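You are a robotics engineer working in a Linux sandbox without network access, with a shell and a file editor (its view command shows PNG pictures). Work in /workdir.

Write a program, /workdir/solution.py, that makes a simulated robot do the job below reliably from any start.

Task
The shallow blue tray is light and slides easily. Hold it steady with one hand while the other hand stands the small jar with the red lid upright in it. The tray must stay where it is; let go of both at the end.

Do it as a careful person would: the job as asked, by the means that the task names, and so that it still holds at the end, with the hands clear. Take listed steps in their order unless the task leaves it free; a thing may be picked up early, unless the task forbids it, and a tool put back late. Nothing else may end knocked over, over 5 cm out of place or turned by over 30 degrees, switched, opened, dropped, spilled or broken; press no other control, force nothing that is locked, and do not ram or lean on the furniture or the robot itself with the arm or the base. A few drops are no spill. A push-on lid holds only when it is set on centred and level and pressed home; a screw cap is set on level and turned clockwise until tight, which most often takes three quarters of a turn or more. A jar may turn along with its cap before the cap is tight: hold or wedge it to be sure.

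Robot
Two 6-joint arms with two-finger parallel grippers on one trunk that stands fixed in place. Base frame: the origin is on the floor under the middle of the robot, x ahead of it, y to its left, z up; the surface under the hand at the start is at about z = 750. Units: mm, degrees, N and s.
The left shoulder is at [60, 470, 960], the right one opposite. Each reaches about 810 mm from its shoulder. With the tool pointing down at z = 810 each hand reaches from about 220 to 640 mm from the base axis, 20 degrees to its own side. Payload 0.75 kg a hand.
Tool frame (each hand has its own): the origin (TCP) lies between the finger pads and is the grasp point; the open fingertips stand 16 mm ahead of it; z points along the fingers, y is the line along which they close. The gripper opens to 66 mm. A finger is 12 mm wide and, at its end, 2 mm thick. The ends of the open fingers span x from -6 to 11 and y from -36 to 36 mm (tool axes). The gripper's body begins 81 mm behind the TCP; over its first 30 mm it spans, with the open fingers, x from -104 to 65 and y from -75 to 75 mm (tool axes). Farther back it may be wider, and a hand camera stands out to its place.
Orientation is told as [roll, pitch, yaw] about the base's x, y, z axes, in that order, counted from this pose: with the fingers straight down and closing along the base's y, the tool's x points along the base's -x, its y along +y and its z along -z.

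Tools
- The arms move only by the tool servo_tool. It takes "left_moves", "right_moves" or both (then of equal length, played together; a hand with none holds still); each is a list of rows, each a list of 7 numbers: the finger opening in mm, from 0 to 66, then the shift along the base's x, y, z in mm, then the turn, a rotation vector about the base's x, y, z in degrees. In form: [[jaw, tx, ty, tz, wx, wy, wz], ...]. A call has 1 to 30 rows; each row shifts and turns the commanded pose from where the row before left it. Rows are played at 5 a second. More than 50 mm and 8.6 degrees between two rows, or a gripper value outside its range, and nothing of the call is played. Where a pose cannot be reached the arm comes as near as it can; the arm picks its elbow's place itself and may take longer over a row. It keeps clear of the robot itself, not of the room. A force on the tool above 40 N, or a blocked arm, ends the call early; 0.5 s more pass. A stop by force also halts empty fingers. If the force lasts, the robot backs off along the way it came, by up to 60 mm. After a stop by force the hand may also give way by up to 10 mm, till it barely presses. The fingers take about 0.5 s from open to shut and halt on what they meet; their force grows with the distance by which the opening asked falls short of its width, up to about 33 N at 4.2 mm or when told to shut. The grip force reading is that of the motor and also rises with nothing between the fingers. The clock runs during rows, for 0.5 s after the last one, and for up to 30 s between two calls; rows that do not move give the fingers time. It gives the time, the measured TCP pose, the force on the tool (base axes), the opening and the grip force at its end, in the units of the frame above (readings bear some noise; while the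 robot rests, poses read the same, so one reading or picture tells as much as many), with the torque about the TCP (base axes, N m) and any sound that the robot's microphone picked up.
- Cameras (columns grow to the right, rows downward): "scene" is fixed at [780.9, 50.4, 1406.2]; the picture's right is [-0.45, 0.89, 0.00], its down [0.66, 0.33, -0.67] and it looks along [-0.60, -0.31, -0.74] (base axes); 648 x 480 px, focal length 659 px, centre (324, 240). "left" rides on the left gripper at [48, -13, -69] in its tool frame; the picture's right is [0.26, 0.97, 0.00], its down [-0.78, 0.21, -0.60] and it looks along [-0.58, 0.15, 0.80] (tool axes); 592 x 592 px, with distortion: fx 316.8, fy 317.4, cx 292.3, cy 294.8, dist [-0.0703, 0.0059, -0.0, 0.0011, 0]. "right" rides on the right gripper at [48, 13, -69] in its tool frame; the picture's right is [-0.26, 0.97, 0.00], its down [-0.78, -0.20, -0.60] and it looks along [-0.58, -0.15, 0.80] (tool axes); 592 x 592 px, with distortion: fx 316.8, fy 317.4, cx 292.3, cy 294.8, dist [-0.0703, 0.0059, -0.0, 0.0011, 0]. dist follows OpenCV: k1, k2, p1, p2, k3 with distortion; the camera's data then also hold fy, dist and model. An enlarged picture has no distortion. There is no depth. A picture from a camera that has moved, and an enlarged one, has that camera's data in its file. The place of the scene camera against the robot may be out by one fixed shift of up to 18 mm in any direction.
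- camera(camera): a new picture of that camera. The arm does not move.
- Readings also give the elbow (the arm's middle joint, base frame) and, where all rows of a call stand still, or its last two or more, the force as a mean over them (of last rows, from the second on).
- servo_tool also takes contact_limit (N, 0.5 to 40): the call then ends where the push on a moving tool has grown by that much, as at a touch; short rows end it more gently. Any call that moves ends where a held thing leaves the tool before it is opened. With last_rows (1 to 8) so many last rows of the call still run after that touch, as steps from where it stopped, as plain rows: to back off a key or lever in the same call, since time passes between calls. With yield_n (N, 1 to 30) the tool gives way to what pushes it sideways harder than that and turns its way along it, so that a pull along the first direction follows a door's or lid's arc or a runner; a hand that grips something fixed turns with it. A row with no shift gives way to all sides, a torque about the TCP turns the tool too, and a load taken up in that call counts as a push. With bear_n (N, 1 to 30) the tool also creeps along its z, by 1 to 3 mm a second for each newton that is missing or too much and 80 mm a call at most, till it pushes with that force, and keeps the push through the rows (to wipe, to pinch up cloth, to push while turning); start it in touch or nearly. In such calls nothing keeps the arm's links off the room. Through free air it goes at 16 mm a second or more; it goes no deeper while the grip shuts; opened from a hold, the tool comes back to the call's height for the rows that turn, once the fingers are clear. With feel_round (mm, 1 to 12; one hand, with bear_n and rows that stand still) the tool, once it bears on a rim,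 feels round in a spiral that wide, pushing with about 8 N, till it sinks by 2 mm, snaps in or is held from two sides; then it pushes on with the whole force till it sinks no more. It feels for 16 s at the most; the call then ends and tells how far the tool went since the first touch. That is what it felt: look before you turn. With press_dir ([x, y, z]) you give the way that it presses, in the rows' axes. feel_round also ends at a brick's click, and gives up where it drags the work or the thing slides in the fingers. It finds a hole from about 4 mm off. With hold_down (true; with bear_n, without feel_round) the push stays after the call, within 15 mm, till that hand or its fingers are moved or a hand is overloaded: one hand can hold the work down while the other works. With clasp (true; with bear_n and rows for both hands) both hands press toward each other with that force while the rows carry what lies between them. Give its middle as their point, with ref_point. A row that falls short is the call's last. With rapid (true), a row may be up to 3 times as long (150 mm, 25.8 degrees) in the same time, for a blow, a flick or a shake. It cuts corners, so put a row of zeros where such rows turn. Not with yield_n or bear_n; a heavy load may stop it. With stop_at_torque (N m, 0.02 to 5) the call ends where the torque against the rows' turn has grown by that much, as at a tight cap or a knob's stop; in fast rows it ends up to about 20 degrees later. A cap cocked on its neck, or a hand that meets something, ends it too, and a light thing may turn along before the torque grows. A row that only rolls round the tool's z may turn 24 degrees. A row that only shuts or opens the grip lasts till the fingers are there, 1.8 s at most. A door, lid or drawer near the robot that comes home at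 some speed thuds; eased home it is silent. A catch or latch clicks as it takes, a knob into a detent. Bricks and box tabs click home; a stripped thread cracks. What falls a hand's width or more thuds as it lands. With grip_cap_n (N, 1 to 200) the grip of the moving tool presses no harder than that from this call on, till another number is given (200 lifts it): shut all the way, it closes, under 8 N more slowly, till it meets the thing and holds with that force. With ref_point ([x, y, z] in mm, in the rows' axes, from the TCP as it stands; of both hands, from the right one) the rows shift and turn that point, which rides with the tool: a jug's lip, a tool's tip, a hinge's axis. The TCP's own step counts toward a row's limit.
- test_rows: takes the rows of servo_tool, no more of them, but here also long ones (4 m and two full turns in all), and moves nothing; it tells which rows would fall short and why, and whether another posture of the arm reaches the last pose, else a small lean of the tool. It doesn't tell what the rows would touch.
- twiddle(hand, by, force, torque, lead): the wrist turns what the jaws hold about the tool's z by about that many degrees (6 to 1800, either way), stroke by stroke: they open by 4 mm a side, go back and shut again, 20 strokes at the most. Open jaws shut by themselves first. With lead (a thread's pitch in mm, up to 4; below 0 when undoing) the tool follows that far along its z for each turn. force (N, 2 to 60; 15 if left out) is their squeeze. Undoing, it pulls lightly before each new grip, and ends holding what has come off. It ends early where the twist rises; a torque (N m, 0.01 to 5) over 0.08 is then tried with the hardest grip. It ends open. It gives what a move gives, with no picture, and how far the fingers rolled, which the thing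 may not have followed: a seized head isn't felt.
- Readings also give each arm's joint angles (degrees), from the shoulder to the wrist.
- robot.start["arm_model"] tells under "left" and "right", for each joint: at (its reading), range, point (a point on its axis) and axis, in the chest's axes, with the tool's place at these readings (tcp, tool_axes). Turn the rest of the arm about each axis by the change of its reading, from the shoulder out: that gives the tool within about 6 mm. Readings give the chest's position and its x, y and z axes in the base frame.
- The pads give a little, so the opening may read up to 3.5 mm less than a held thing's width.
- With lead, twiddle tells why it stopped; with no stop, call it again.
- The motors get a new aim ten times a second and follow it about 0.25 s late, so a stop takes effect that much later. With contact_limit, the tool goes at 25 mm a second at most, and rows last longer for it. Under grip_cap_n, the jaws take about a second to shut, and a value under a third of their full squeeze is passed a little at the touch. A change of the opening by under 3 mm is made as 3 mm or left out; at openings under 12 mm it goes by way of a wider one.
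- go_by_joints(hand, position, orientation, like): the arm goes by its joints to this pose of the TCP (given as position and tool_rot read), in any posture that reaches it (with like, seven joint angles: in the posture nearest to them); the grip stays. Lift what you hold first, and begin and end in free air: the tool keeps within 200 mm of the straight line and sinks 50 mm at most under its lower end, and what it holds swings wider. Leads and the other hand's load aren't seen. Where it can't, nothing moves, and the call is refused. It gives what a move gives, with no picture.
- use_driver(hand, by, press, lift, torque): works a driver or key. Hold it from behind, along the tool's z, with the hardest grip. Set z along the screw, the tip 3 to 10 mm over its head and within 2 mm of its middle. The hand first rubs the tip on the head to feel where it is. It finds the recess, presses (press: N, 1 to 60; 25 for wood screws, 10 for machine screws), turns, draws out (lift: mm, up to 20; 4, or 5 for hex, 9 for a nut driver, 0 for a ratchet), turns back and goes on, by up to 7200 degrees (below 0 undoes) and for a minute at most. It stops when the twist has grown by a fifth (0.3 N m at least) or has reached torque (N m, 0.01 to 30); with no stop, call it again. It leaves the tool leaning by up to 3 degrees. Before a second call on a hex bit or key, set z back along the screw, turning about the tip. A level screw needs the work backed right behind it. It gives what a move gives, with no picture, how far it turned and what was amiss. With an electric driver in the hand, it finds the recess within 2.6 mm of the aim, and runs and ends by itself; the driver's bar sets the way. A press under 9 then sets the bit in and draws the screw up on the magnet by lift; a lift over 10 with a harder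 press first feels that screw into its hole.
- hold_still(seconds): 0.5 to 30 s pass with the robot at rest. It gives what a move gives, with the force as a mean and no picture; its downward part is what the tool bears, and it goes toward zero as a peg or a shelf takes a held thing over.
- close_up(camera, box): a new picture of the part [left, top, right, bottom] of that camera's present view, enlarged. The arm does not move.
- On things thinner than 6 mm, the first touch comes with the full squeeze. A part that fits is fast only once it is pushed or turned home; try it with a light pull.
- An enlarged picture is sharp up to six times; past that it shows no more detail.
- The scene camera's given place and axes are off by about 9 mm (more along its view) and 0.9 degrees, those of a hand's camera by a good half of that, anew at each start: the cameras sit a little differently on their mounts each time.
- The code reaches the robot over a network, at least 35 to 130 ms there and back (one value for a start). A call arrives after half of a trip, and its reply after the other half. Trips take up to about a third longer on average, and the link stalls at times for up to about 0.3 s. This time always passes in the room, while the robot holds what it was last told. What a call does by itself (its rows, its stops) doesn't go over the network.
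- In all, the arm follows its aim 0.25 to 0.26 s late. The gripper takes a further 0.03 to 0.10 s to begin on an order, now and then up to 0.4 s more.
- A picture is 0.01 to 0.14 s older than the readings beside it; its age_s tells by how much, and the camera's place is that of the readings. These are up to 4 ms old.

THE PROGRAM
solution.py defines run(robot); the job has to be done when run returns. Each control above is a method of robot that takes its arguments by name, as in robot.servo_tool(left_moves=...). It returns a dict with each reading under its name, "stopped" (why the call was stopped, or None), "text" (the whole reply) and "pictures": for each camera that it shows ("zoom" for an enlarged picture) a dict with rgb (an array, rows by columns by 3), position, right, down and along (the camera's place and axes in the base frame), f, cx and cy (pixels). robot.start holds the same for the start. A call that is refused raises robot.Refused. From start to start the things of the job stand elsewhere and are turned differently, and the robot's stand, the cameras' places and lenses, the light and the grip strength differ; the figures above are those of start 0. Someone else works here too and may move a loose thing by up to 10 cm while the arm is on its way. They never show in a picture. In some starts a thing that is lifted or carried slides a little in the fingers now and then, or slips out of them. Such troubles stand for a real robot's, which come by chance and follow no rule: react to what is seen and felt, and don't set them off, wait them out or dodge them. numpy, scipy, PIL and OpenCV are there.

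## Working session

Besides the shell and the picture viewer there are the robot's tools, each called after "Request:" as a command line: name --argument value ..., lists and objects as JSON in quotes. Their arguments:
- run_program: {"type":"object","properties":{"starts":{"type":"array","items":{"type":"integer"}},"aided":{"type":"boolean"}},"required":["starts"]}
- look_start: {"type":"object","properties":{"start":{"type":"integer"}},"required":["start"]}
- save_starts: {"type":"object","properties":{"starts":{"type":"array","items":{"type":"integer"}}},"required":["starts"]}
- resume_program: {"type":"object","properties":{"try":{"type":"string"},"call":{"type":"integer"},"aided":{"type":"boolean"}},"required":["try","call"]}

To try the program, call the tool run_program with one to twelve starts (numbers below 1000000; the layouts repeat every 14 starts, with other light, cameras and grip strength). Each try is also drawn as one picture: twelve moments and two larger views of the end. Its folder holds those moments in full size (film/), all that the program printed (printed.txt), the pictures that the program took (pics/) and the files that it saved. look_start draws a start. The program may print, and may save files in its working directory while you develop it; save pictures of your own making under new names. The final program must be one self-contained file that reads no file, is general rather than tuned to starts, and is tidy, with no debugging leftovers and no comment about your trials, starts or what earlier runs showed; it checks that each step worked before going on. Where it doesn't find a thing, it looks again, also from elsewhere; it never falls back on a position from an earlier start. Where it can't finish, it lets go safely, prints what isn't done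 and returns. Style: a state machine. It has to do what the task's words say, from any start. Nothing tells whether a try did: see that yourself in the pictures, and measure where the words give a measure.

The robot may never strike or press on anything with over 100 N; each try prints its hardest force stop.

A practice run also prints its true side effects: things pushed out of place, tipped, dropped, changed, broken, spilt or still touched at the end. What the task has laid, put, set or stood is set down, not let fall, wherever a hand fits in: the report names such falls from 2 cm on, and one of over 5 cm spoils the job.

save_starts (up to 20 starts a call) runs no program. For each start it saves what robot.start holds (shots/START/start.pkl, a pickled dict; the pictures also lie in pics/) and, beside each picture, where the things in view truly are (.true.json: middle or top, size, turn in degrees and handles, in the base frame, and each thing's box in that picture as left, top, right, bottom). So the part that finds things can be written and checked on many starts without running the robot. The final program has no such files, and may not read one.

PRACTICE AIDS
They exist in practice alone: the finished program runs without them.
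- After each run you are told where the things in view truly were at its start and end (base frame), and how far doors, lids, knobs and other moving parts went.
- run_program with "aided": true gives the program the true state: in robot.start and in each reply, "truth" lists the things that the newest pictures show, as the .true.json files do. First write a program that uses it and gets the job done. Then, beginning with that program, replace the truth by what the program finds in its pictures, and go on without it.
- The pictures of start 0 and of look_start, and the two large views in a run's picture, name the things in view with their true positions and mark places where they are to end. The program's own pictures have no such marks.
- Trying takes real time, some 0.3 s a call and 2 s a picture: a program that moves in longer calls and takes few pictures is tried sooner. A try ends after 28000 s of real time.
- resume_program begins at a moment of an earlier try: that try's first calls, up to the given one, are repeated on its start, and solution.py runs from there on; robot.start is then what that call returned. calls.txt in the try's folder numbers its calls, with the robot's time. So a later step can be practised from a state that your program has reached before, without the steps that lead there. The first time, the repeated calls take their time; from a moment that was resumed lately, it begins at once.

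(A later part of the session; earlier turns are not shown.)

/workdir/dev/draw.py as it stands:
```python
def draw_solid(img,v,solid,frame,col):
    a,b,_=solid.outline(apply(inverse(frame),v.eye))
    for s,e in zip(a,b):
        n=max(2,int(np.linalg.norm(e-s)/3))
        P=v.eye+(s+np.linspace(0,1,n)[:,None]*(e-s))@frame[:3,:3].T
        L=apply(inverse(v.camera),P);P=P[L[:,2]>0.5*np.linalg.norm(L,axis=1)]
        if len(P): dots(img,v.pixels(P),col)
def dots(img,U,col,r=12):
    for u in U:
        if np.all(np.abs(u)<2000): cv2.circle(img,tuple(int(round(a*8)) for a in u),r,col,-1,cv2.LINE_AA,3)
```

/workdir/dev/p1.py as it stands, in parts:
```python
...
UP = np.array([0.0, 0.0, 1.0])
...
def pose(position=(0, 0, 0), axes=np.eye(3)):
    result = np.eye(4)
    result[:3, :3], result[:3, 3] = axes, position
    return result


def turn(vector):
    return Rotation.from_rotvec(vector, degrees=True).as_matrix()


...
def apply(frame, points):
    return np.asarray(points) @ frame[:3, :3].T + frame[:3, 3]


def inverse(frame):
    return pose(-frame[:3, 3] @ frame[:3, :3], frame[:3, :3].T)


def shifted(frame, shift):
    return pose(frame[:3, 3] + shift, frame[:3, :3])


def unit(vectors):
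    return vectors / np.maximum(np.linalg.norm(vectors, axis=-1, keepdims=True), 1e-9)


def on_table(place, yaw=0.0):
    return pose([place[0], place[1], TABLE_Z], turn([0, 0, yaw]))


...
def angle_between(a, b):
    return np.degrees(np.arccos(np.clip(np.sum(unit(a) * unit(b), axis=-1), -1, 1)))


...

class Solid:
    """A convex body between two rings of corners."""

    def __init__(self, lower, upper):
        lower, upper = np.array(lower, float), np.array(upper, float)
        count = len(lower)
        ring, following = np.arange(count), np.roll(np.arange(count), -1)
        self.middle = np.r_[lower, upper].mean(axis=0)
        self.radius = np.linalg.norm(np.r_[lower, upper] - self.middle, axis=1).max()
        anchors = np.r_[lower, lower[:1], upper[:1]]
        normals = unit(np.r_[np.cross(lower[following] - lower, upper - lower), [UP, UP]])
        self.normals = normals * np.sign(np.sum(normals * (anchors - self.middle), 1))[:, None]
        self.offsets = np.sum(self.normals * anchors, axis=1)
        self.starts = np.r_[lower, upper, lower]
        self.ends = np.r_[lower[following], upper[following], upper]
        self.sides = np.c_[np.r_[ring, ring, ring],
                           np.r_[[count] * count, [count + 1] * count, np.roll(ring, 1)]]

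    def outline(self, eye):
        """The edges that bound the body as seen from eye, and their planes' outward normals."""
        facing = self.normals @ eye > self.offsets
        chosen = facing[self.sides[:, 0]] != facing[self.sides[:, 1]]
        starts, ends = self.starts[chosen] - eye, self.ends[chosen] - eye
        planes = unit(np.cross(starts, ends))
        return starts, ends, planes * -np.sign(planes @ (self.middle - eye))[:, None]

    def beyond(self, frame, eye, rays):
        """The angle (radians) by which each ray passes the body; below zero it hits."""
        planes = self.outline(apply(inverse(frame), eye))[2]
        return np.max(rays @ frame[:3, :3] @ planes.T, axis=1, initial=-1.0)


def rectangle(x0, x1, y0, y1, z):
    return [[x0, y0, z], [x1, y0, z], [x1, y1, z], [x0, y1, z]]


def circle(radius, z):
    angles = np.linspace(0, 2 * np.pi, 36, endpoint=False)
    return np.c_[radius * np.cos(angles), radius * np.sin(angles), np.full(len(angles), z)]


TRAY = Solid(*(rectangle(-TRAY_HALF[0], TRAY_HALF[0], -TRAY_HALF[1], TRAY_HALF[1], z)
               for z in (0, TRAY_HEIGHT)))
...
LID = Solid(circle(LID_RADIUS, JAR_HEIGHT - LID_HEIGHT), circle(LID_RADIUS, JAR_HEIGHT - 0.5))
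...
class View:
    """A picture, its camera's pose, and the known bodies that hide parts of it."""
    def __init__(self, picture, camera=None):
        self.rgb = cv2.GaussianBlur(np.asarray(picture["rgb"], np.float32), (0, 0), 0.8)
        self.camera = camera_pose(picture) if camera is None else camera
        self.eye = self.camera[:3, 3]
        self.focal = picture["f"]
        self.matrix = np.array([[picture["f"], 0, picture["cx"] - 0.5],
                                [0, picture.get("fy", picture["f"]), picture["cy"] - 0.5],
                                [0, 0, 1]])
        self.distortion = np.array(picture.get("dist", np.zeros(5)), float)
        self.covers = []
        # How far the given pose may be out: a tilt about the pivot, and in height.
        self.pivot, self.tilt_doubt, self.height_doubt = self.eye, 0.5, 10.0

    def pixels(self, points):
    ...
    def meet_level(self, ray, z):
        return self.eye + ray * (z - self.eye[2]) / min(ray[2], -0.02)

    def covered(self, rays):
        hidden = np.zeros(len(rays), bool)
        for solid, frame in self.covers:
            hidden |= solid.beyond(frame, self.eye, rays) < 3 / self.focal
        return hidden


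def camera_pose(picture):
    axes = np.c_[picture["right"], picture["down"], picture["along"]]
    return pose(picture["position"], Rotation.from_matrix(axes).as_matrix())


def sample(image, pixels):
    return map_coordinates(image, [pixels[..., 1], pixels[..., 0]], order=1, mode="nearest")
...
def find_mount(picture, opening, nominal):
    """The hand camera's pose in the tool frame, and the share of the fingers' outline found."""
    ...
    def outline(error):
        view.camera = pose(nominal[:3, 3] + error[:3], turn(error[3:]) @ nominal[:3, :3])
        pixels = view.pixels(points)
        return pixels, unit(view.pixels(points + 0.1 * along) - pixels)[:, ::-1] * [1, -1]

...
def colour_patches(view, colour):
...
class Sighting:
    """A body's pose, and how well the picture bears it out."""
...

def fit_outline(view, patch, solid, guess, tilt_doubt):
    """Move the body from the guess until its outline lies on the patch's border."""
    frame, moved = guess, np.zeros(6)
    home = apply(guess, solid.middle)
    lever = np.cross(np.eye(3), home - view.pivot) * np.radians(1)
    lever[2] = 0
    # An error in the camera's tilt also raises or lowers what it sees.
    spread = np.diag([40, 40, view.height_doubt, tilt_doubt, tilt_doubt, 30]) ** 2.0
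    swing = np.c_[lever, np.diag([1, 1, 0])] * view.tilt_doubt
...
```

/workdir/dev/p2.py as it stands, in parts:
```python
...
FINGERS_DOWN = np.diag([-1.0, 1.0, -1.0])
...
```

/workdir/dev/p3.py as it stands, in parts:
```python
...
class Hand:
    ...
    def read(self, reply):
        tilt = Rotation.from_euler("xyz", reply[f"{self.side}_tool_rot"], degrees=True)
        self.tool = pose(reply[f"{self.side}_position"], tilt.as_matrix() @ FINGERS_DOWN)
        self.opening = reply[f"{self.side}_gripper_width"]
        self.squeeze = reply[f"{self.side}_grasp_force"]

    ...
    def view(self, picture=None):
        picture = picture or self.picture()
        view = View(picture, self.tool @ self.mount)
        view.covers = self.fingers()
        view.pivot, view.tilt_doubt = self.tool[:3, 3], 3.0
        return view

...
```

```bash
cd /workdir; ls runs/004_start9 runs/005_start9; cat runs/004_start9/notes.txt; cat runs/005_start9/notes.txt | head -60; cat dev/t4.py; nproc; free -g
```

```text
runs/004_start9:
calls.txt
film
film.png
fits.jpg
log.pkl
notes.txt
pics
printed.txt
solution.py

runs/005_start9:
calls.txt
film
film.png
pics
printed.txt
solution.py
STATE PREPARE
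      mv 1 t 3.00 l 12 66.00 [  -6.2 -149.6   32.7   -0.4  -62.6    0. ] -> [440.6, 227.1, 1075.0] [1.5, -61.6, -1.6] w 66.10 F [10.7, -8.6, 1.6]  
      true blue motor tray [454.0, 175.0, 767.0] -150.00 0
      true M3 parts jar [430.0, 8.0, 777.0] -90.00 0
mount left [11.33  0.29 -3.03] 1.00
      mv 3 t 6.60 r 12 66.00 [  90.3 -173.6   48.1    0.7  -62.5    0.4] -> [441.2, -226.3, 1076.8] [-1.6, -61.1, 2.5] w 66.10 F [8.0, 11.1, 2.5]  
      true blue motor tray [454.0, 175.0, 767.0] -150.00 0
      true M3 parts jar [430.0, 8.0, 777.0] -90.00 0
mount right [ 3.75  2.32 -1.56] 0.95
      true blue motor tray [454.0, 175.0, 767.0] -150.00 0
      true M3 parts jar [430.0, 8.0, 777.0] -90.00 0
survey [445.27 181.51 750.  ] 30.84 [422.09  17.55 750.  ] [array([ 425.19, -103.59,  750.  ])]
STATE REACH_TRAY
      mv 6 t 11.90 l 17 66.00 [  66.5  -24.9 -203.4   33.3   60.   -58.4] -> [502.3, 205.0, 877.1] [-0.6, 9.2, -58.3] w 66.10 F [-20.5, 11.8, -3.2]  
      true blue motor tray [454.0, 175.0, 767.0] -150.00 0
      true M3 parts jar [430.0, 8.0, 777.0] -90.00 0
   see 7 tray [453.54 171.75 751.09] d [ 8.26 -9.38  1.08] [-1.27 -0.03 -0.76] q 0.99 1.00 1.00 0.44
STATE HOLD_TRAY
      mv 8 t 13.40 l 4 66.00 [ 13.8 -11.2 -54.3  -0.3  -0.2  -1.7] -> [514.0, 197.8, 822.4] [-1.0, 9.5, -59.8] w 66.10 F [-18.4, 12.3, 2.6]  
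      mv 9 t 14.50 l 3 66.00 [ 1.6 -3.7  0.3 -0.3 -0.5 -0.2] -> [516.6, 195.2, 822.0] [-0.8, 9.0, -59.9] w 66.10 F [-17.0, 13.1, 2.3]  
      true blue motor tray [454.0, 175.0, 767.0] -150.00 0
      true M3 parts jar [430.0, 8.0, 777.0] -90.00 0
   see 10 tray [453.62 172.85 750.83] d [ 0.11  1.22 -0.26] [-0.4   0.11  0.13] q 0.92 1.00 1.00 1.67
      mv 11 t 16.20 l 5 66.00 [ -0.6  -1.  -39.5  -0.4  -0.   -0. ] -> [518.5, 192.4, 785.3] [-0.6, 8.5, -60.2] w 66.10 F [-7.2, 5.1, 4.5]  
      mv 12 t 17.40 l 3 66.00 [-2.   1.1 -2.4 -0.1  0.3  0.2] -> [516.6, 193.7, 780.4] [-0.7, 8.6, -60.3] w 66.10 F [8.6, -5.4, 2.5]  
      true blue motor tray [454.0, 175.0, 767.0] -150.00 0
      true M3 parts jar [430.0, 8.0, 777.0] -90.00 0
   see 13 tray [453.65 173.92 749.96] d [-0.13  1.09 -0.88] [-0.07 -0.55  0.04] q 0.79 0.99 1.00 1.49
pinch miss 0.33 1.86 0.48
      mv 14 t 18.80 l 2 0.00 [0. 0. 0. 0. 0. 0.] -> [516.5, 193.7, 780.2] [-0.6, 8.6, -60.0] w 1.10 F [-5.1, 4.3, 2.0]  
      true blue motor tray [454.0, 175.0, 767.0] -150.00 0
      true M3 parts jar [430.0, 8.0, 777.0] -90.00 0
   see 15 tray [452.92 173.72 750.46] d [-0.57 -0.14  0.51] [-0.2   0.56  0.01] q 0.81 0.99 1.00 1.14
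held 1.10 32.90
STATE REACH_JAR
      mv 16 t 22.00 r 12 66.00 [ -20.2  243.7 -185.     0.8    6.1   -3.2] -> [419.7, 7.0, 897.1] [0.7, -56.1, -2.8] w 66.10 F [-5.7, -17.5, 1.7]  
      mv 17 t 23.10 r 3 66.00 [ 1.3  8.5 -3.9 -0.3  0.9  0.1] -> [421.2, 16.3, 893.5] [0.6, -55.4, -2.9] w 66.10 F [-6.3, -19.3, 2.4]  
      true blue motor tray [454.0, 175.0, 767.0] -150.00 0
      true M3 parts jar [430.0, 8.0, 777.0] -90.00 0
   see 18 jar [426.4    6.35 747.07] d [  4.06 -10.87  -2.93] [-0.36 -0.29 -2.23] q 1.00 1.00 1.00 0.93
STATE GRASP_JAR
      mv 19 t 24.60 r 4 66.00 [  4.1 -10.  -54.5  -0.4   0.4   0.3] -> [422.3, 9.7, 843.4] [0.7, -55.2, -2.6] w 66.10 F [0.8, 4.1, 4.9]  
      mv 20 t 25.80 r 3 66.00 [ 2.5 -2.4 -3.3 -0.3  0.2 -0.1] -> [424.7, 7.0, 839.0] [-0.1, -54.8, -2.1] w 66.10 F [-0.8, -0.8, 4.0]  
      true blue motor tray [454.0, 175.0, 767.0] -150.00 0
      true M3 parts jar [430.0, 8.0, 777.0] -90.00 0
   see 21 jar [426.98   5.91 747.15] d [ 1.36 -0.77  0.08] [0.03 0.57 4.53] q 1.00 1.00 1.00 0.34
      mv 22 t 27.60 r 6 66.00 [  1.7  -1.2 -49.9   0.   -0.2   0.1] -> [426.4, 2.7, 785.5] [-1.7, -54.8, -0.4] w 66.10 F [-7.6, -14.6, 6.9]  
      mv 23 t 28.80 r 3 66.00 [ 0.3  2.6  3.1  0.8 -0.2 -0.3] -> [427.2, 5.0, 787.7] [-0.1, -54.9, -2.0] w 66.10 F [-6.5, -15.6, 6.3]  
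      true blue motor tray [454.0, 175.0, 767.0] -150.00 0
      true M3 parts jar [430.0, 8.0, 777.0] -90.00 0
   see 24 jar [435.08   4.27 750.45] d [ 2.24 -0.36  3.  ] [-1.33 -5.89 -1.47] q 0.73 0.98 1.00 0.61
grip miss [1.21 0.41 4.39]
      mv 25 t 30.10 r 3 66.00 [ 1.   0.3  3.5  0.  -0.1  0. ] -> [427.4, 5.5, 788.2] [-0.1, -55.0, -1.9] w 66.10 F [-5.3, -14.2, 2.7]  
      mv 26 t 31.20 r 3 66.00 [ 1.3  0.1  3.3  0.  -0.  -0.1] -> [427.5, 5.7, 788.4] [-0.7, -54.9, -1.3] w 66.10 F [-3.0, -9.7, 1.4]  
      mv 27 t 32.40 r 3 66.00 [ 1.2 -0.1  3.1  0.3 -0.1 -0.2] -> [428.9, 5.2, 789.4] [-0.7, -55.0, -1.6] w 66.10 F [-3.6, -10.7, 0.4]  
      mv 28 t 33.60 r 3 66.00 [ 0.1  0.3  2.3  0.3 -0.   0. ] -> [428.7, 5.5, 789.2] [0.0, -54.9, -2.3] w 66.10 F [2.3, 6.1, -3.1]  
      true blue motor tray [454.0, 175.0, 767.0] -150.00 0
      true M3 parts jar [430.0, 8.0, 777.0] -90.00 0
   see 29 jar [434.21   4.5  750.27] d [ 0.25 -0.11 -0.06] [-0.87 -4.67 -3.91] q 0.76 0.96 1.00 0.63
grip miss [0.02 0.02 2.43]
      mv 30 t 35.40 r 2 0.00 [0. 0. 0. 0. 0. 0.] -> [428.8, 5.5, 789.5] [0.0, -54.9, -2.3] w 44.00 F [-0.2, -0.5, -1.1]  
gripped 44.00 33.10
STATE CARRY_JAR
      mv 31 t 37.40 r 5 0.00 [ 0.  0. 45.  0.  0.  0.] -> [429.4, 5.0, 826.9] [-1.1, -54.5, -1.3] w 0.00 F [-3.9, -8.5, 0.6] stopped in row 5 (right hand): the held thing left the tool; the commanded pose is now the measured one 
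STATE GIVE_UP
import pickle,json,glob
exec(open('dev/p1.py').read());exec(open('dev/p2.py').read())
np.set_printoptions(precision=1,suppress=True,linewidth=200)
st,log=pickle.load(open('runs/004_start9/log.pkl','rb'))
tool=pose(st['right_position'],Rotation.from_euler('xyz',st['right_tool_rot'],degrees=True).as_matrix()@FINGERS_DOWN)
nom=inverse(tool)@camera_pose(st['pictures']['right'])
m,_=find_mount(log[3][2]['pictures']['right'],66,nom)
V=[]
for i in (18,21,24,29):
    p=log[i-1][2]['pictures']['right'];t=camera_pose(p)@inverse(nom);v=View(p,t@m);v.pivot=t[:3,3];v.tilt_doubt=3
    g=on_table([427,6]);g[2,3]=748
    pa=min(colour_patches(v,'red'),key=lambda pa:angle_between(pa.inside.mean(0),apply(g,LID.middle)-v.eye))
    V.append((v,pa,g))
for r0,r1,lo,hi in [(22.4,22.4,47,57.5),(22.4,22.4,47,58),(22.4,22.4,46.5,58),(22.4,22.4,46,58),(22.5,22.1,46.5,58),(22.5,22.1,46,58),(22.3,22.0,46.5,58),(22.4,22.4,45.5,58)]:
    S=Solid(circle(r0,lo),circle(r1,hi));o=f'{r0} {r1} {lo} {hi}'
    for v,pa,g in V:
        s=fit_outline(v,pa,S,g,3)
        d=S.beyond(s.frame,v.eye,pa.border)*v.focal
        o+=' | %s %s %.2f'%(apply(s.frame,[0,0,52]),np.degrees(s.frame[:2,2]),np.mean(abs(d)))
    print(o)
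2
               total        used        free      shared  buff/cache   available
Mem:               3           0           3           0           0           3
Swap:              0           0           0cat: runs/005_start9/notes.txt: No such file or directory
```

View /workdir/runs/004_start9/fits.jpg

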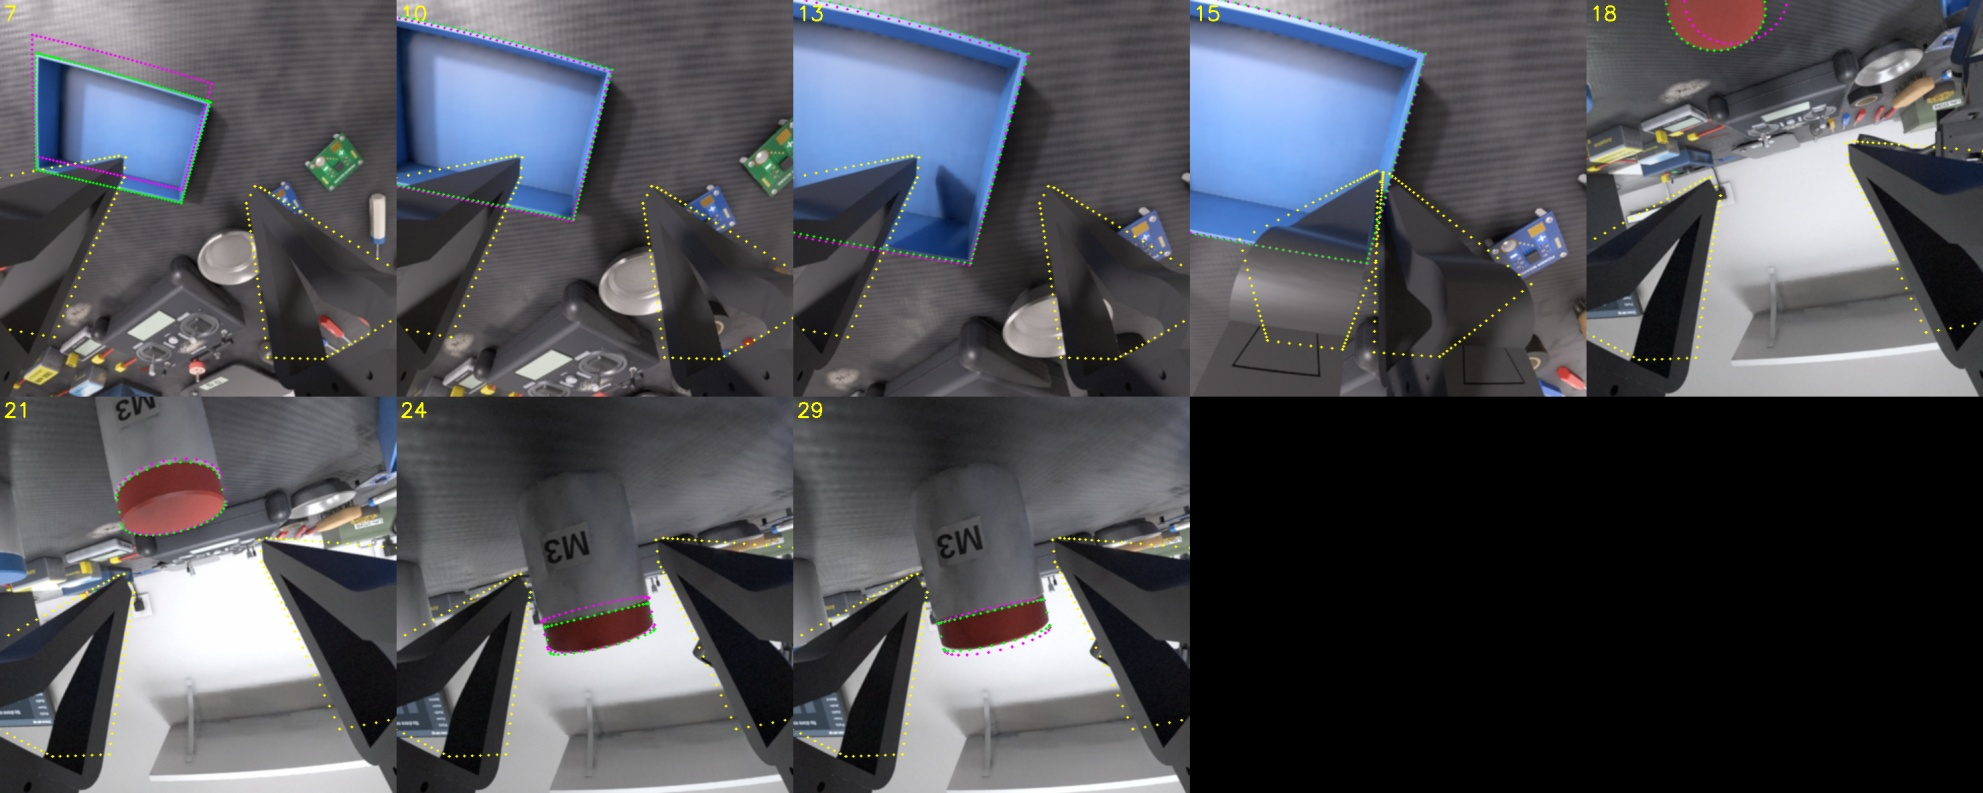

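View /workdir/start0/pics/000_scene.png

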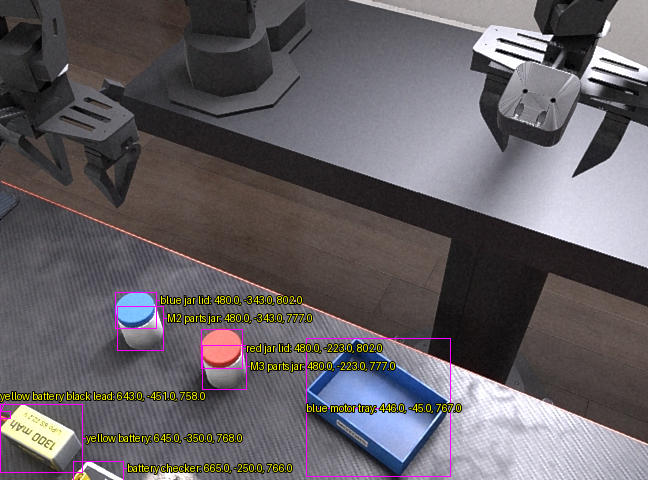

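```bash
cd /workdir; cat > dev/t5.py <<'EOF'
import pickle,json,glob
exec(open('dev/p1.py').read());exec(open('dev/p2.py').read());exec(open('dev/draw.py').read())
np.set_printoptions(precision=1,suppress=True,linewidth=200)
st,log=pickle.load(open('runs/004_start9/log.pkl','rb'))
tool=pose(st['right_position'],Rotation.from_euler('xyz',st['right_tool_rot'],degrees=True).as_matrix()@FINGERS_DOWN)
nom=inverse(tool)@camera_pose(st['pictures']['right'])
m,_=find_mount(log[3][2]['pictures']['right'],66,nom)
V=[]
for i in (18,21,24,29):
    p=log[i-1][2]['pictures']['right'];t=camera_pose(p)@inverse(nom);v=View(p,t@m);v.pivot=t[:3,3];v.tilt_doubt=3
    g=on_table([427,6]);g[2,3]=748
    pa=min(colour_patches(v,'red'),key=lambda pa:angle_between(pa.inside.mean(0),apply(g,LID.middle)-v.eye))
    V.append((v,pa,g))
ims=[]
for r0,r1,lo,hi in [(22.4,22.4,47,57.5),(22.4,22.4,47.5,57.5),(22.4,22.4,48,57.5),(22.4,22.4,48.5,57.5),(22.5,22.0,47.5,57.5),(22.5,21.5,47,57.5)]:
    S=Solid(circle(r0,lo),circle(r1,hi));o=f'{r0} {r1} {lo} {hi}'
    for v,pa,g in V:
        s=fit_outline(v,pa,S,g,3)
        d=S.beyond(s.frame,v.eye,pa.border)*v.focal
        o+=' | %s %s %.2f'%(apply(s.frame,[0,0,52]),np.degrees(s.frame[:2,2]),np.mean(abs(d)))
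        if len(ims)<4:
            c=v.pixels(apply(s.frame,LID.middle)).astype(int); x0,y0=max(c[0]-100,0),max(c[1]-75,0)
            im=cv2.resize((255*(v.rgb[y0:y0+150,x0:x0+200,::-1]/255)**.6).astype(np.uint8),None,fx=4,fy=4,interpolation=cv2.INTER_CUBIC)
            U=(v.pixels(v.eye+100*pa.border)-[x0,y0]+.5)*4-.5; dots(im,U,(255,255,0),8)
            a,b,_=S.outline(apply(inverse(s.frame),v.eye))
            U=(v.pixels(v.eye+a@s.frame[:3,:3].T)-[x0,y0]+.5)*4-.5; dots(im,U,(0,255,0),16)
            ims.append(im)
    print(o)
cv2.imwrite('dev/t.png',np.vstack([np.hstack(ims[:2]),np.hstack(ims[2:])]))
EOF
python3 dev/t5.py
```

```text
22.4 22.4 47 57.5 | [426.3   6.6 799. ] [-0.2  0.3] 0.14 | [427.6   5.9 799.1] [ 0.6 -0. ] 0.25 | [429.9   5.5 802.1] [-5.8  1.3] 1.31 | [430.1   5.4 802. ] [-4.6  1. ] 1.08
22.4 22.4 47.5 57.5 | [426.3   6.6 799. ] [-0.2  0.3] 0.14 | [427.4   5.9 799. ] [-0.1  0.1] 0.24 | [429.7   5.5 801.8] [-5.2  1.1] 1.35 | [430.3   5.4 801.8] [-3.9  0.8] 1.11
22.4 22.4 48 57.5 | [426.3   6.6 799. ] [-0.2  0.3] 0.14 | [427.1   5.9 798.9] [-0.7  0.2] 0.25 | [429.7   5.4 801.6] [-4.5  1. ] 1.40 | [430.2   5.4 801.6] [-3.2  0.7] 1.14
22.4 22.4 48.5 57.5 | [426.3   6.6 799. ] [-0.2  0.3] 0.14 | [426.9   6.  798.7] [-1.4  0.4] 0.29 | [429.9   5.4 801.4] [-3.8  0.8] 1.45 | [430.4   5.4 801.3] [-2.4  0.6] 1.19
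22.5 22.0 47.5 57.5 | [424.7   7.1 800.5] [-0.2  0.3] 0.18 | [426.9   6.  799.3] [0.1 0.1] 0.25 | [429.2   5.5 801.8] [-5.2  1.2] 1.33 | [430.    5.4 801.8] [-3.8  0.9] 1.09
22.5 21.5 47 57.5 | [422.7   7.7 802.4] [-0.1  0.3] 0.24 | [426.8   6.  799.7] [ 0.8 -0. ] 0.38 | [430.    5.7 802.2] [-5.5  1.5] 1.31 | [430.    5.5 802.1] [-4.4  1.1] 1.10
```

View /workdir/dev/t.png

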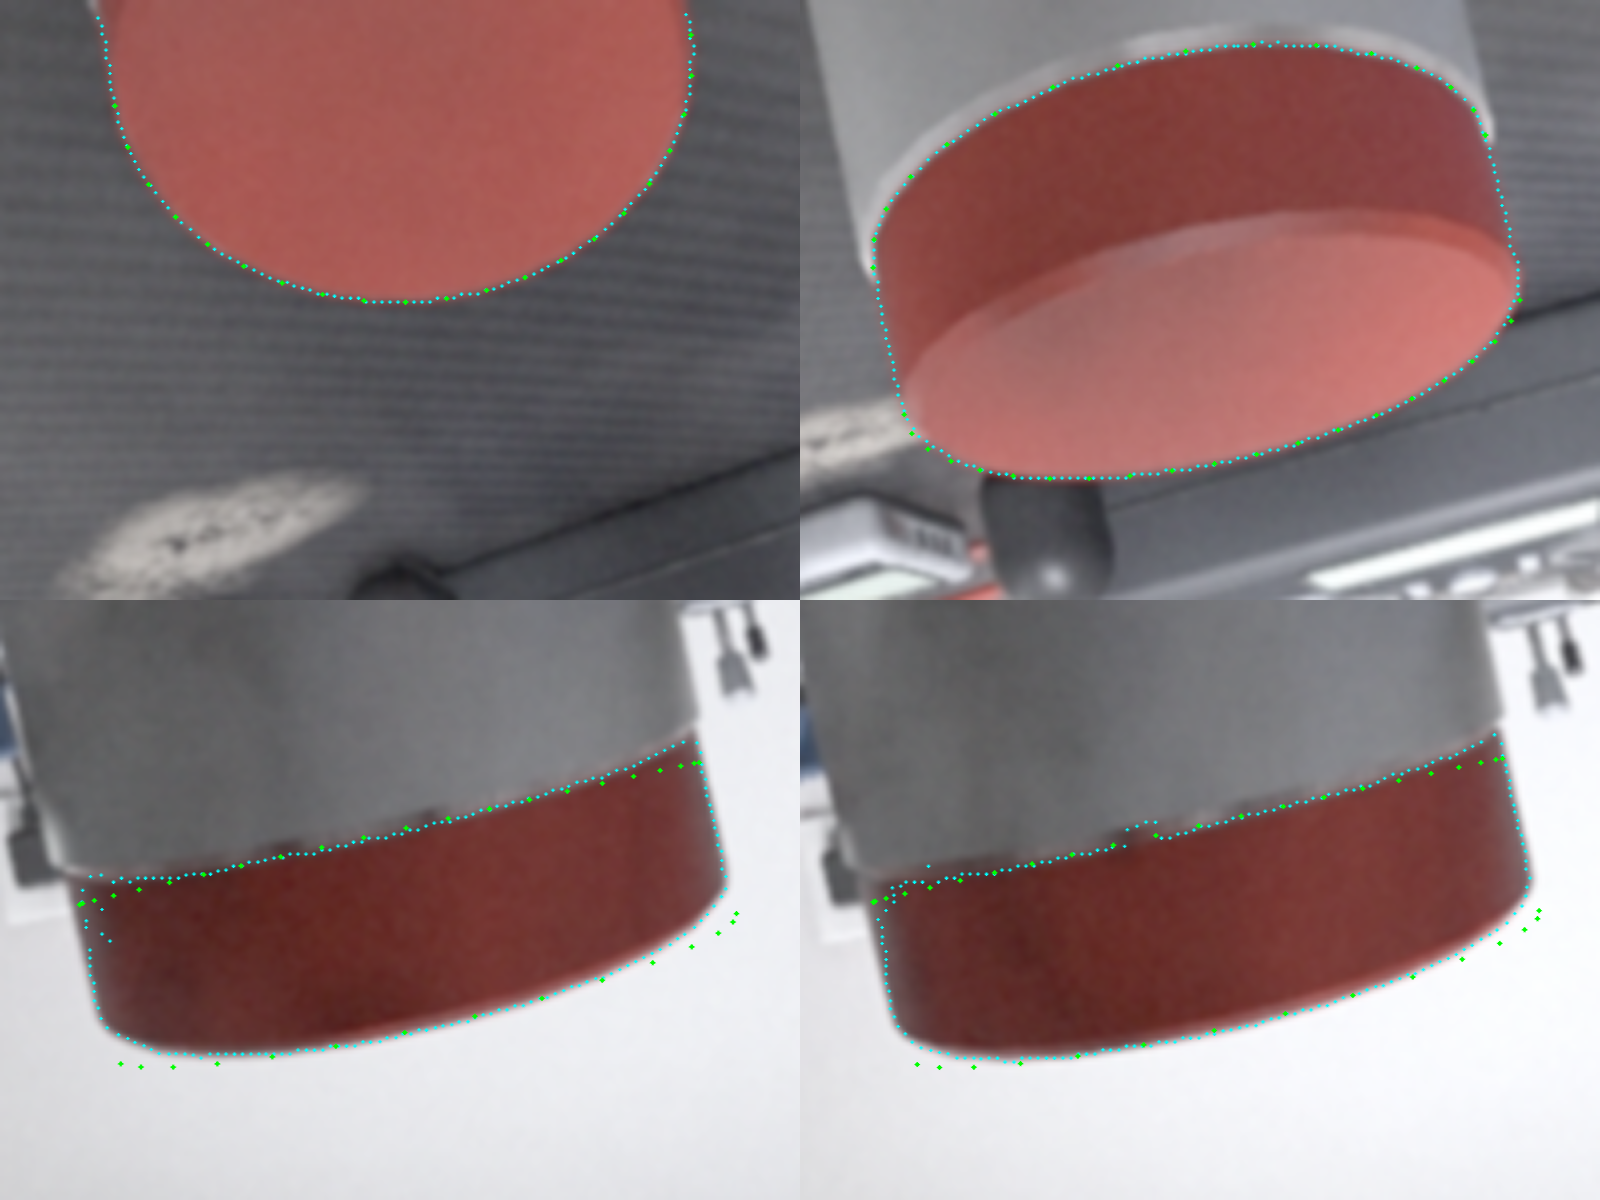

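```bash
cd /workdir; cp -r dev dev_old; python3 - <<'EOF'
s=open('dev/p1.py').read()
a=s.index('class Solid:'); b=s.index('def rectangle(')
s=s[:a]+'''class Solid:
    """A convex body between two rings of corners.  Its base, the first ring, never shows."""

    def __init__(self, base, top):
        base, top = np.array(base, float), np.array(top, float)
        count = len(base)
        ring, following = np.arange(count), np.roll(np.arange(count), -1)
        self.middle = np.r_[base, top].mean(axis=0)
        self.radius = np.linalg.norm(np.r_[base, top] - self.middle, axis=1).max()
        anchors = np.r_[base, top[:1], base[:1]]
        normals = unit(np.r_[np.cross(base[following] - base, top - base), [UP, UP]])
        self.normals = normals * np.sign(np.sum(normals * (anchors - self.middle), 1))[:, None]
        self.offsets = np.sum(self.normals * anchors, axis=1)
        self.starts = np.r_[base, top, base]
        self.ends = np.r_[base[following], top[following], top]
        self.faces = np.array([np.r_[ring, ring, ring],
                               np.r_[[count + 1] * count, [count] * count, np.roll(ring, 1)]])
        self.winding = np.sign(np.sum(np.cross(*self.normals[self.faces])
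                                      * (self.ends - self.starts), axis=1))

    def outline(self, eye):
        """The edges that bound the body as seen from eye, and their planes' outward normals."""
        facing = np.append((self.normals @ eye > self.offsets)[:-1], 0)
        sense = (facing[self.faces[0]] - facing[self.faces[1]]) * self.winding
        starts, ends = self.starts[sense != 0] - eye, self.ends[sense != 0] - eye
        return starts, ends, unit(np.cross(starts, ends)) * sense[sense != 0, None]

    def struck(self, frame, eye, rays, margin):
        """Which rays meet the body when it is grown by the angle margin (radians)."""
        eye = apply(inverse(frame), eye)
        heights = self.normals @ eye - self.offsets - margin * np.linalg.norm(eye - self.middle)
        closing = 1e-12 - rays @ frame[:3, :3] @ self.normals.T
        entries = np.where(closing > 0, heights / closing, 0)
        leaving = np.where(closing > 0, np.inf, heights / closing).min(axis=1)
        entry = entries[:, :-1].max(axis=1)
        return (entry < leaving) & (entry >= entries[:, -1])


'''+s[b:]
s=s.replace("hidden |= solid.beyond(frame, self.eye, rays) < 3 / self.focal","hidden |= solid.struck(frame, self.eye, rays, 3 / self.focal)")
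s=s.replace("""        # How far the given pose may be out: a tilt about the pivot, and in height.
        self.pivot, self.tilt_doubt, self.height_doubt = self.eye, 0.5, 10.0
""","""        # The given pose may be out by a tilt about the pivot.
        self.pivot, self.tilt_doubt = self.eye, 0.5
""")
s=s.replace('''        return hidden

''','''        return hidden

    def table_spread(self, place):
        """The covariance of the seen pose of a thing that rests on the table near place."""
        lever = np.radians(np.cross(np.eye(3), place - self.pivot))
        swing = np.c_[lever, np.eye(3)][:2] * self.tilt_doubt
        return np.diag([40, 40, 10, 0.5, 0.5, 30]) ** 2 + swing.T @ swing

''',1)
a=s.index('def fit_outline(')
s=s[:a]+'''def nearest_edges(patch, starts, ends, planes):
    """For each border point the nearest edge that faces its way, and whether there is one."""
    first, chord = unit(starts), unit(ends) - unit(starts)
    share = np.sum((patch.border[:, None] - first) * chord, axis=2) / np.sum(chord ** 2, axis=1)
    nearest = unit(first + np.clip(share, 0, 1)[..., None] * chord)
    agrees = patch.outward @ planes.T > 0.85
    closeness = np.where(agrees, np.sum(nearest * patch.border[:, None], axis=2), -1)
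    return closeness.argmax(axis=1), agrees.any(axis=1)


def fit_outline(view, patch, solid, guess, spread):
    """Move the body from the guess, within its spread, until it fits the patch's border."""
    frame, moved, firmness = guess, np.zeros(6), np.linalg.inv(spread)
    distance = np.linalg.norm(apply(guess, solid.middle) - view.eye)
    size = view.focal * solid.radius / max(distance, solid.radius)
    for tolerance in np.r_[np.geomspace(max(size / 3, 4), 1, 9), 1, 1]:
        starts, ends, planes = (part @ frame[:3, :3].T
                                for part in solid.outline(apply(inverse(frame), view.eye)))
        if len(planes) == 0:
            return None
        edge, paired = nearest_edges(patch, starts, ends, planes)
        start, span, normal = starts[edge], (ends - starts)[edge], planes[edge]
        miss = np.sum(patch.border * normal, axis=1) * view.focal
        across = np.cross(patch.border, normal)
        share = -np.sum(start * across, axis=1) / (np.sum(span * across, axis=1) + 1e-9)
        point = start + np.clip(share, 0, 1)[:, None] * span
        middle = apply(frame, solid.middle)
        slope = np.c_[normal, np.radians(np.cross(point + view.eye - middle, normal))]
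        slope *= (view.focal / np.linalg.norm(point, axis=1))[:, None]
        weight = paired / (1 + (miss / tolerance) ** 2) ** 2 / (3 * tolerance ** 2)
        certainty = slope.T @ (slope * weight[:, None]) + firmness
        step = np.linalg.solve(certainty, slope.T @ (weight * miss) - firmness @ moved)
        moved += step
        frame = pose(middle + step[:3], turn(step[3:])) @ shifted(frame, -middle)
    if moved @ firmness @ moved > 25:
        return None
    stride = int(np.clip(size / 10, 3, 8))
    grid = np.mgrid[0:patch.mask.shape[1]:stride, 0:patch.mask.shape[0]:stride].reshape(2, -1).T
    rays = view.rays(grid)
    hits = np.linalg.norm(np.cross(rays, middle - view.eye), axis=1) < solid.radius
    hits[hits] = solid.struck(frame, view.eye, rays[hits], -1 / view.focal)
    hits[hits] = ~view.covered(rays[hits])
    if hits.sum() < 10:
        return None
    return Sighting(frame, np.mean(paired & (np.abs(miss) < 1.5)),
                    patch.mask[grid[hits, 1], grid[hits, 0]].mean(),
                    solid.struck(frame, view.eye, patch.inside, 3 / view.focal).mean(),
                    np.sqrt(np.trace(np.linalg.inv(certainty)[:3, :3])))


def in_work_area(point):
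    return 150 < point[0] < 760 and abs(point[1]) < 600


def best_sighting(sightings):
    good = [s for s in sightings if s and s.quality > 0.45 and s.doubt < 16]
    return max(good, key=lambda s: s.quality, default=None)


def track(view, colour, solid, expected, shift, swing):
    """A body that should lie within about so many mm and degrees of the expected pose."""
    spread = np.diag([shift] * 3 + [swing] * 3) ** 2.0
    return best_sighting(fit_outline(view, patch, solid, expected, spread)
                         for patch in colour_patches(view, colour)
                         if solid.struck(expected, view.eye, patch.inside, 0.2).any())


def search(view, colour, solid, attitudes):
    """A body that rests anywhere on the table, about as in one of the attitudes."""
    sightings = []
    for patch in colour_patches(view, colour):
        centre = unit(patch.inside.mean(axis=0))
        for attitude in attitudes:
            middle = apply(attitude, solid.middle)
            place = view.meet_level(centre, middle[2])
            width = np.radians(angle_between(patch.inside, centre).max()) \\
                * np.linalg.norm(place - view.eye)
            if in_work_area(place) and 0.4 < width / solid.radius < 2:
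                sightings.append(fit_outline(view, patch, solid, shifted(attitude, place - middle),
                                             view.table_spread(place)))
    return best_sighting(sightings)


def find_tray(view):
    return search(view, "blue", TRAY, [on_table((0, 0), yaw) for yaw in range(0, 180, 30)])


def find_jar(view, colour="red"):
    """An upright jar, by its lid."""
    return search(view, colour, LID, [on_table((0, 0))])
'''
open('dev/p1.py','w').write(s)
EOF
cat dev/t1.py; sed -i 's/s=fit_outline(v,pa,S,g,3)/s=fit_outline(v,pa,S,g,np.diag([10,10,10,4,4,4.])**2)/; s/d=S.beyond.*/d=s.quality/' dev/t5.py; python3 dev/t5.py; cat runs/004_start9/printed.txt
```

```text
import pickle,json,time,sys
exec(open('dev/p1.py').read())
np.set_printoptions(precision=1,suppress=True,linewidth=200)
R0=np.diag([-1.,1,-1])
def truth(s):
    T={}
    for c in ['scene','left','right']:
        for t in json.load(open(f'shots/{s}/pics/000_{c}.true.json'))['things']:
            if 'centre' in t: T[t['name']]=t
    return T
for s in map(int,sys.argv[1:]):
    d=pickle.load(open(f'shots/{s}/start.pkl','rb'));T=truth(s)
    for c in ['scene','left','right']:
        t0=time.time();p=d['pictures'][c];o=f'{s} {c:5s}'
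        if c=='scene': v=View(p);o+='     '
        else:
            tool=pose(d[c+'_position'],Rotation.from_euler('xyz',d[c+'_tool_rot'],degrees=True).as_matrix()@R0)
            m,q=find_mount([(p,66)],inverse(tool)@camera_pose(p));o+=f' {q:.2f}'
            v=View(p,tool@m);v.covers=[(f,tool) for f in finger_solids(66)];v.pivot=tool[:3,3];v.tilt_doubt=3
        for n,r in(('blue motor tray',find_tray(v)),('M3 parts jar',find_jar(v)),('M2 parts jar',find_jar(v,'blue'))):
            if r is None: o+=' | '+' '*40;continue
            e=r.frame[:3,3]-[*T[n]['centre'][:2],750]
            o+=' | %5.1f %5.1f %5.1f'%tuple(e)+' y%5.1f t%4.1f q%.2f d%3.1f'%(wrapped(yaw_of(r.frame)-T[n]['yaw'],180) if n[0]=='b' else 0,angle_between(r.frame[:3,2],UP),r.quality,r.doubt)
        print(o,'%.1fs'%(time.time()-t0))
22.4 22.4 47 57.5 | [426.3   6.6 799. ] [-0.1  0.3] 1.00 | [427.6   5.9 799.1] [ 0.7 -0. ] 1.00 | [428.2   5.5 798.8] [ 1.9 -0.2] 0.89 | [428.4   5.5 799.4] [ 1.5 -0.1] 0.88
22.4 22.4 47.5 57.5 | [426.3   6.6 799. ] [-0.1  0.3] 1.00 | [427.4   5.9 799. ] [-0.   0.1] 1.00 | [424.3   5.4 797.5] [ 2.6 -1. ] 0.78 | [424.6   5.2 798.4] [ 1.6 -0.7] 0.77
22.4 22.4 48 57.5 | [426.3   6.6 799. ] [-0.1  0.3] 1.00 | [427.2   5.9 798.8] [-0.7  0.3] 1.00 | [421.1   7.3 796.1] [ 4.1 -0.3] 0.69 | [421.6   7.4 797. ] [ 3.3 -0. ] 0.66
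22.4 22.4 48.5 57.5 | [426.3   6.6 799. ] [-0.1  0.3] 1.00 | [427.    6.  798.7] [-1.4  0.4] 1.00 | [418.    8.4 795. ] [ 4.7 -0.1] 0.66 | [418.5   7.9 796.1] [ 3.7 -0.2] 0.62
22.5 22.0 47.5 57.5 | [424.9   7.1 800.4] [0.1 0.3] 1.00 | [426.9   6.  799.3] [0.1 0.1] 1.00 | [423.3   5.8 797.3] [ 2.8 -0.9] 0.74 | [423.8   6.6 797.9] [ 2.7 -0.2] 0.71
22.5 21.5 47 57.5 | [422.8   7.7 802.4] [0.  0.2] 0.98 | [426.7   6.  799.7] [ 0.8 -0. ] 0.95 | [425.9   6.1 798.4] [ 2.1 -0.2] 0.86 | [426.4   6.  799.1] [ 1.6 -0. ] 0.84
the right hand was stopped: stopped in row 5 (right hand): the held thing left the tool; the commanded pose is now the measured one
```

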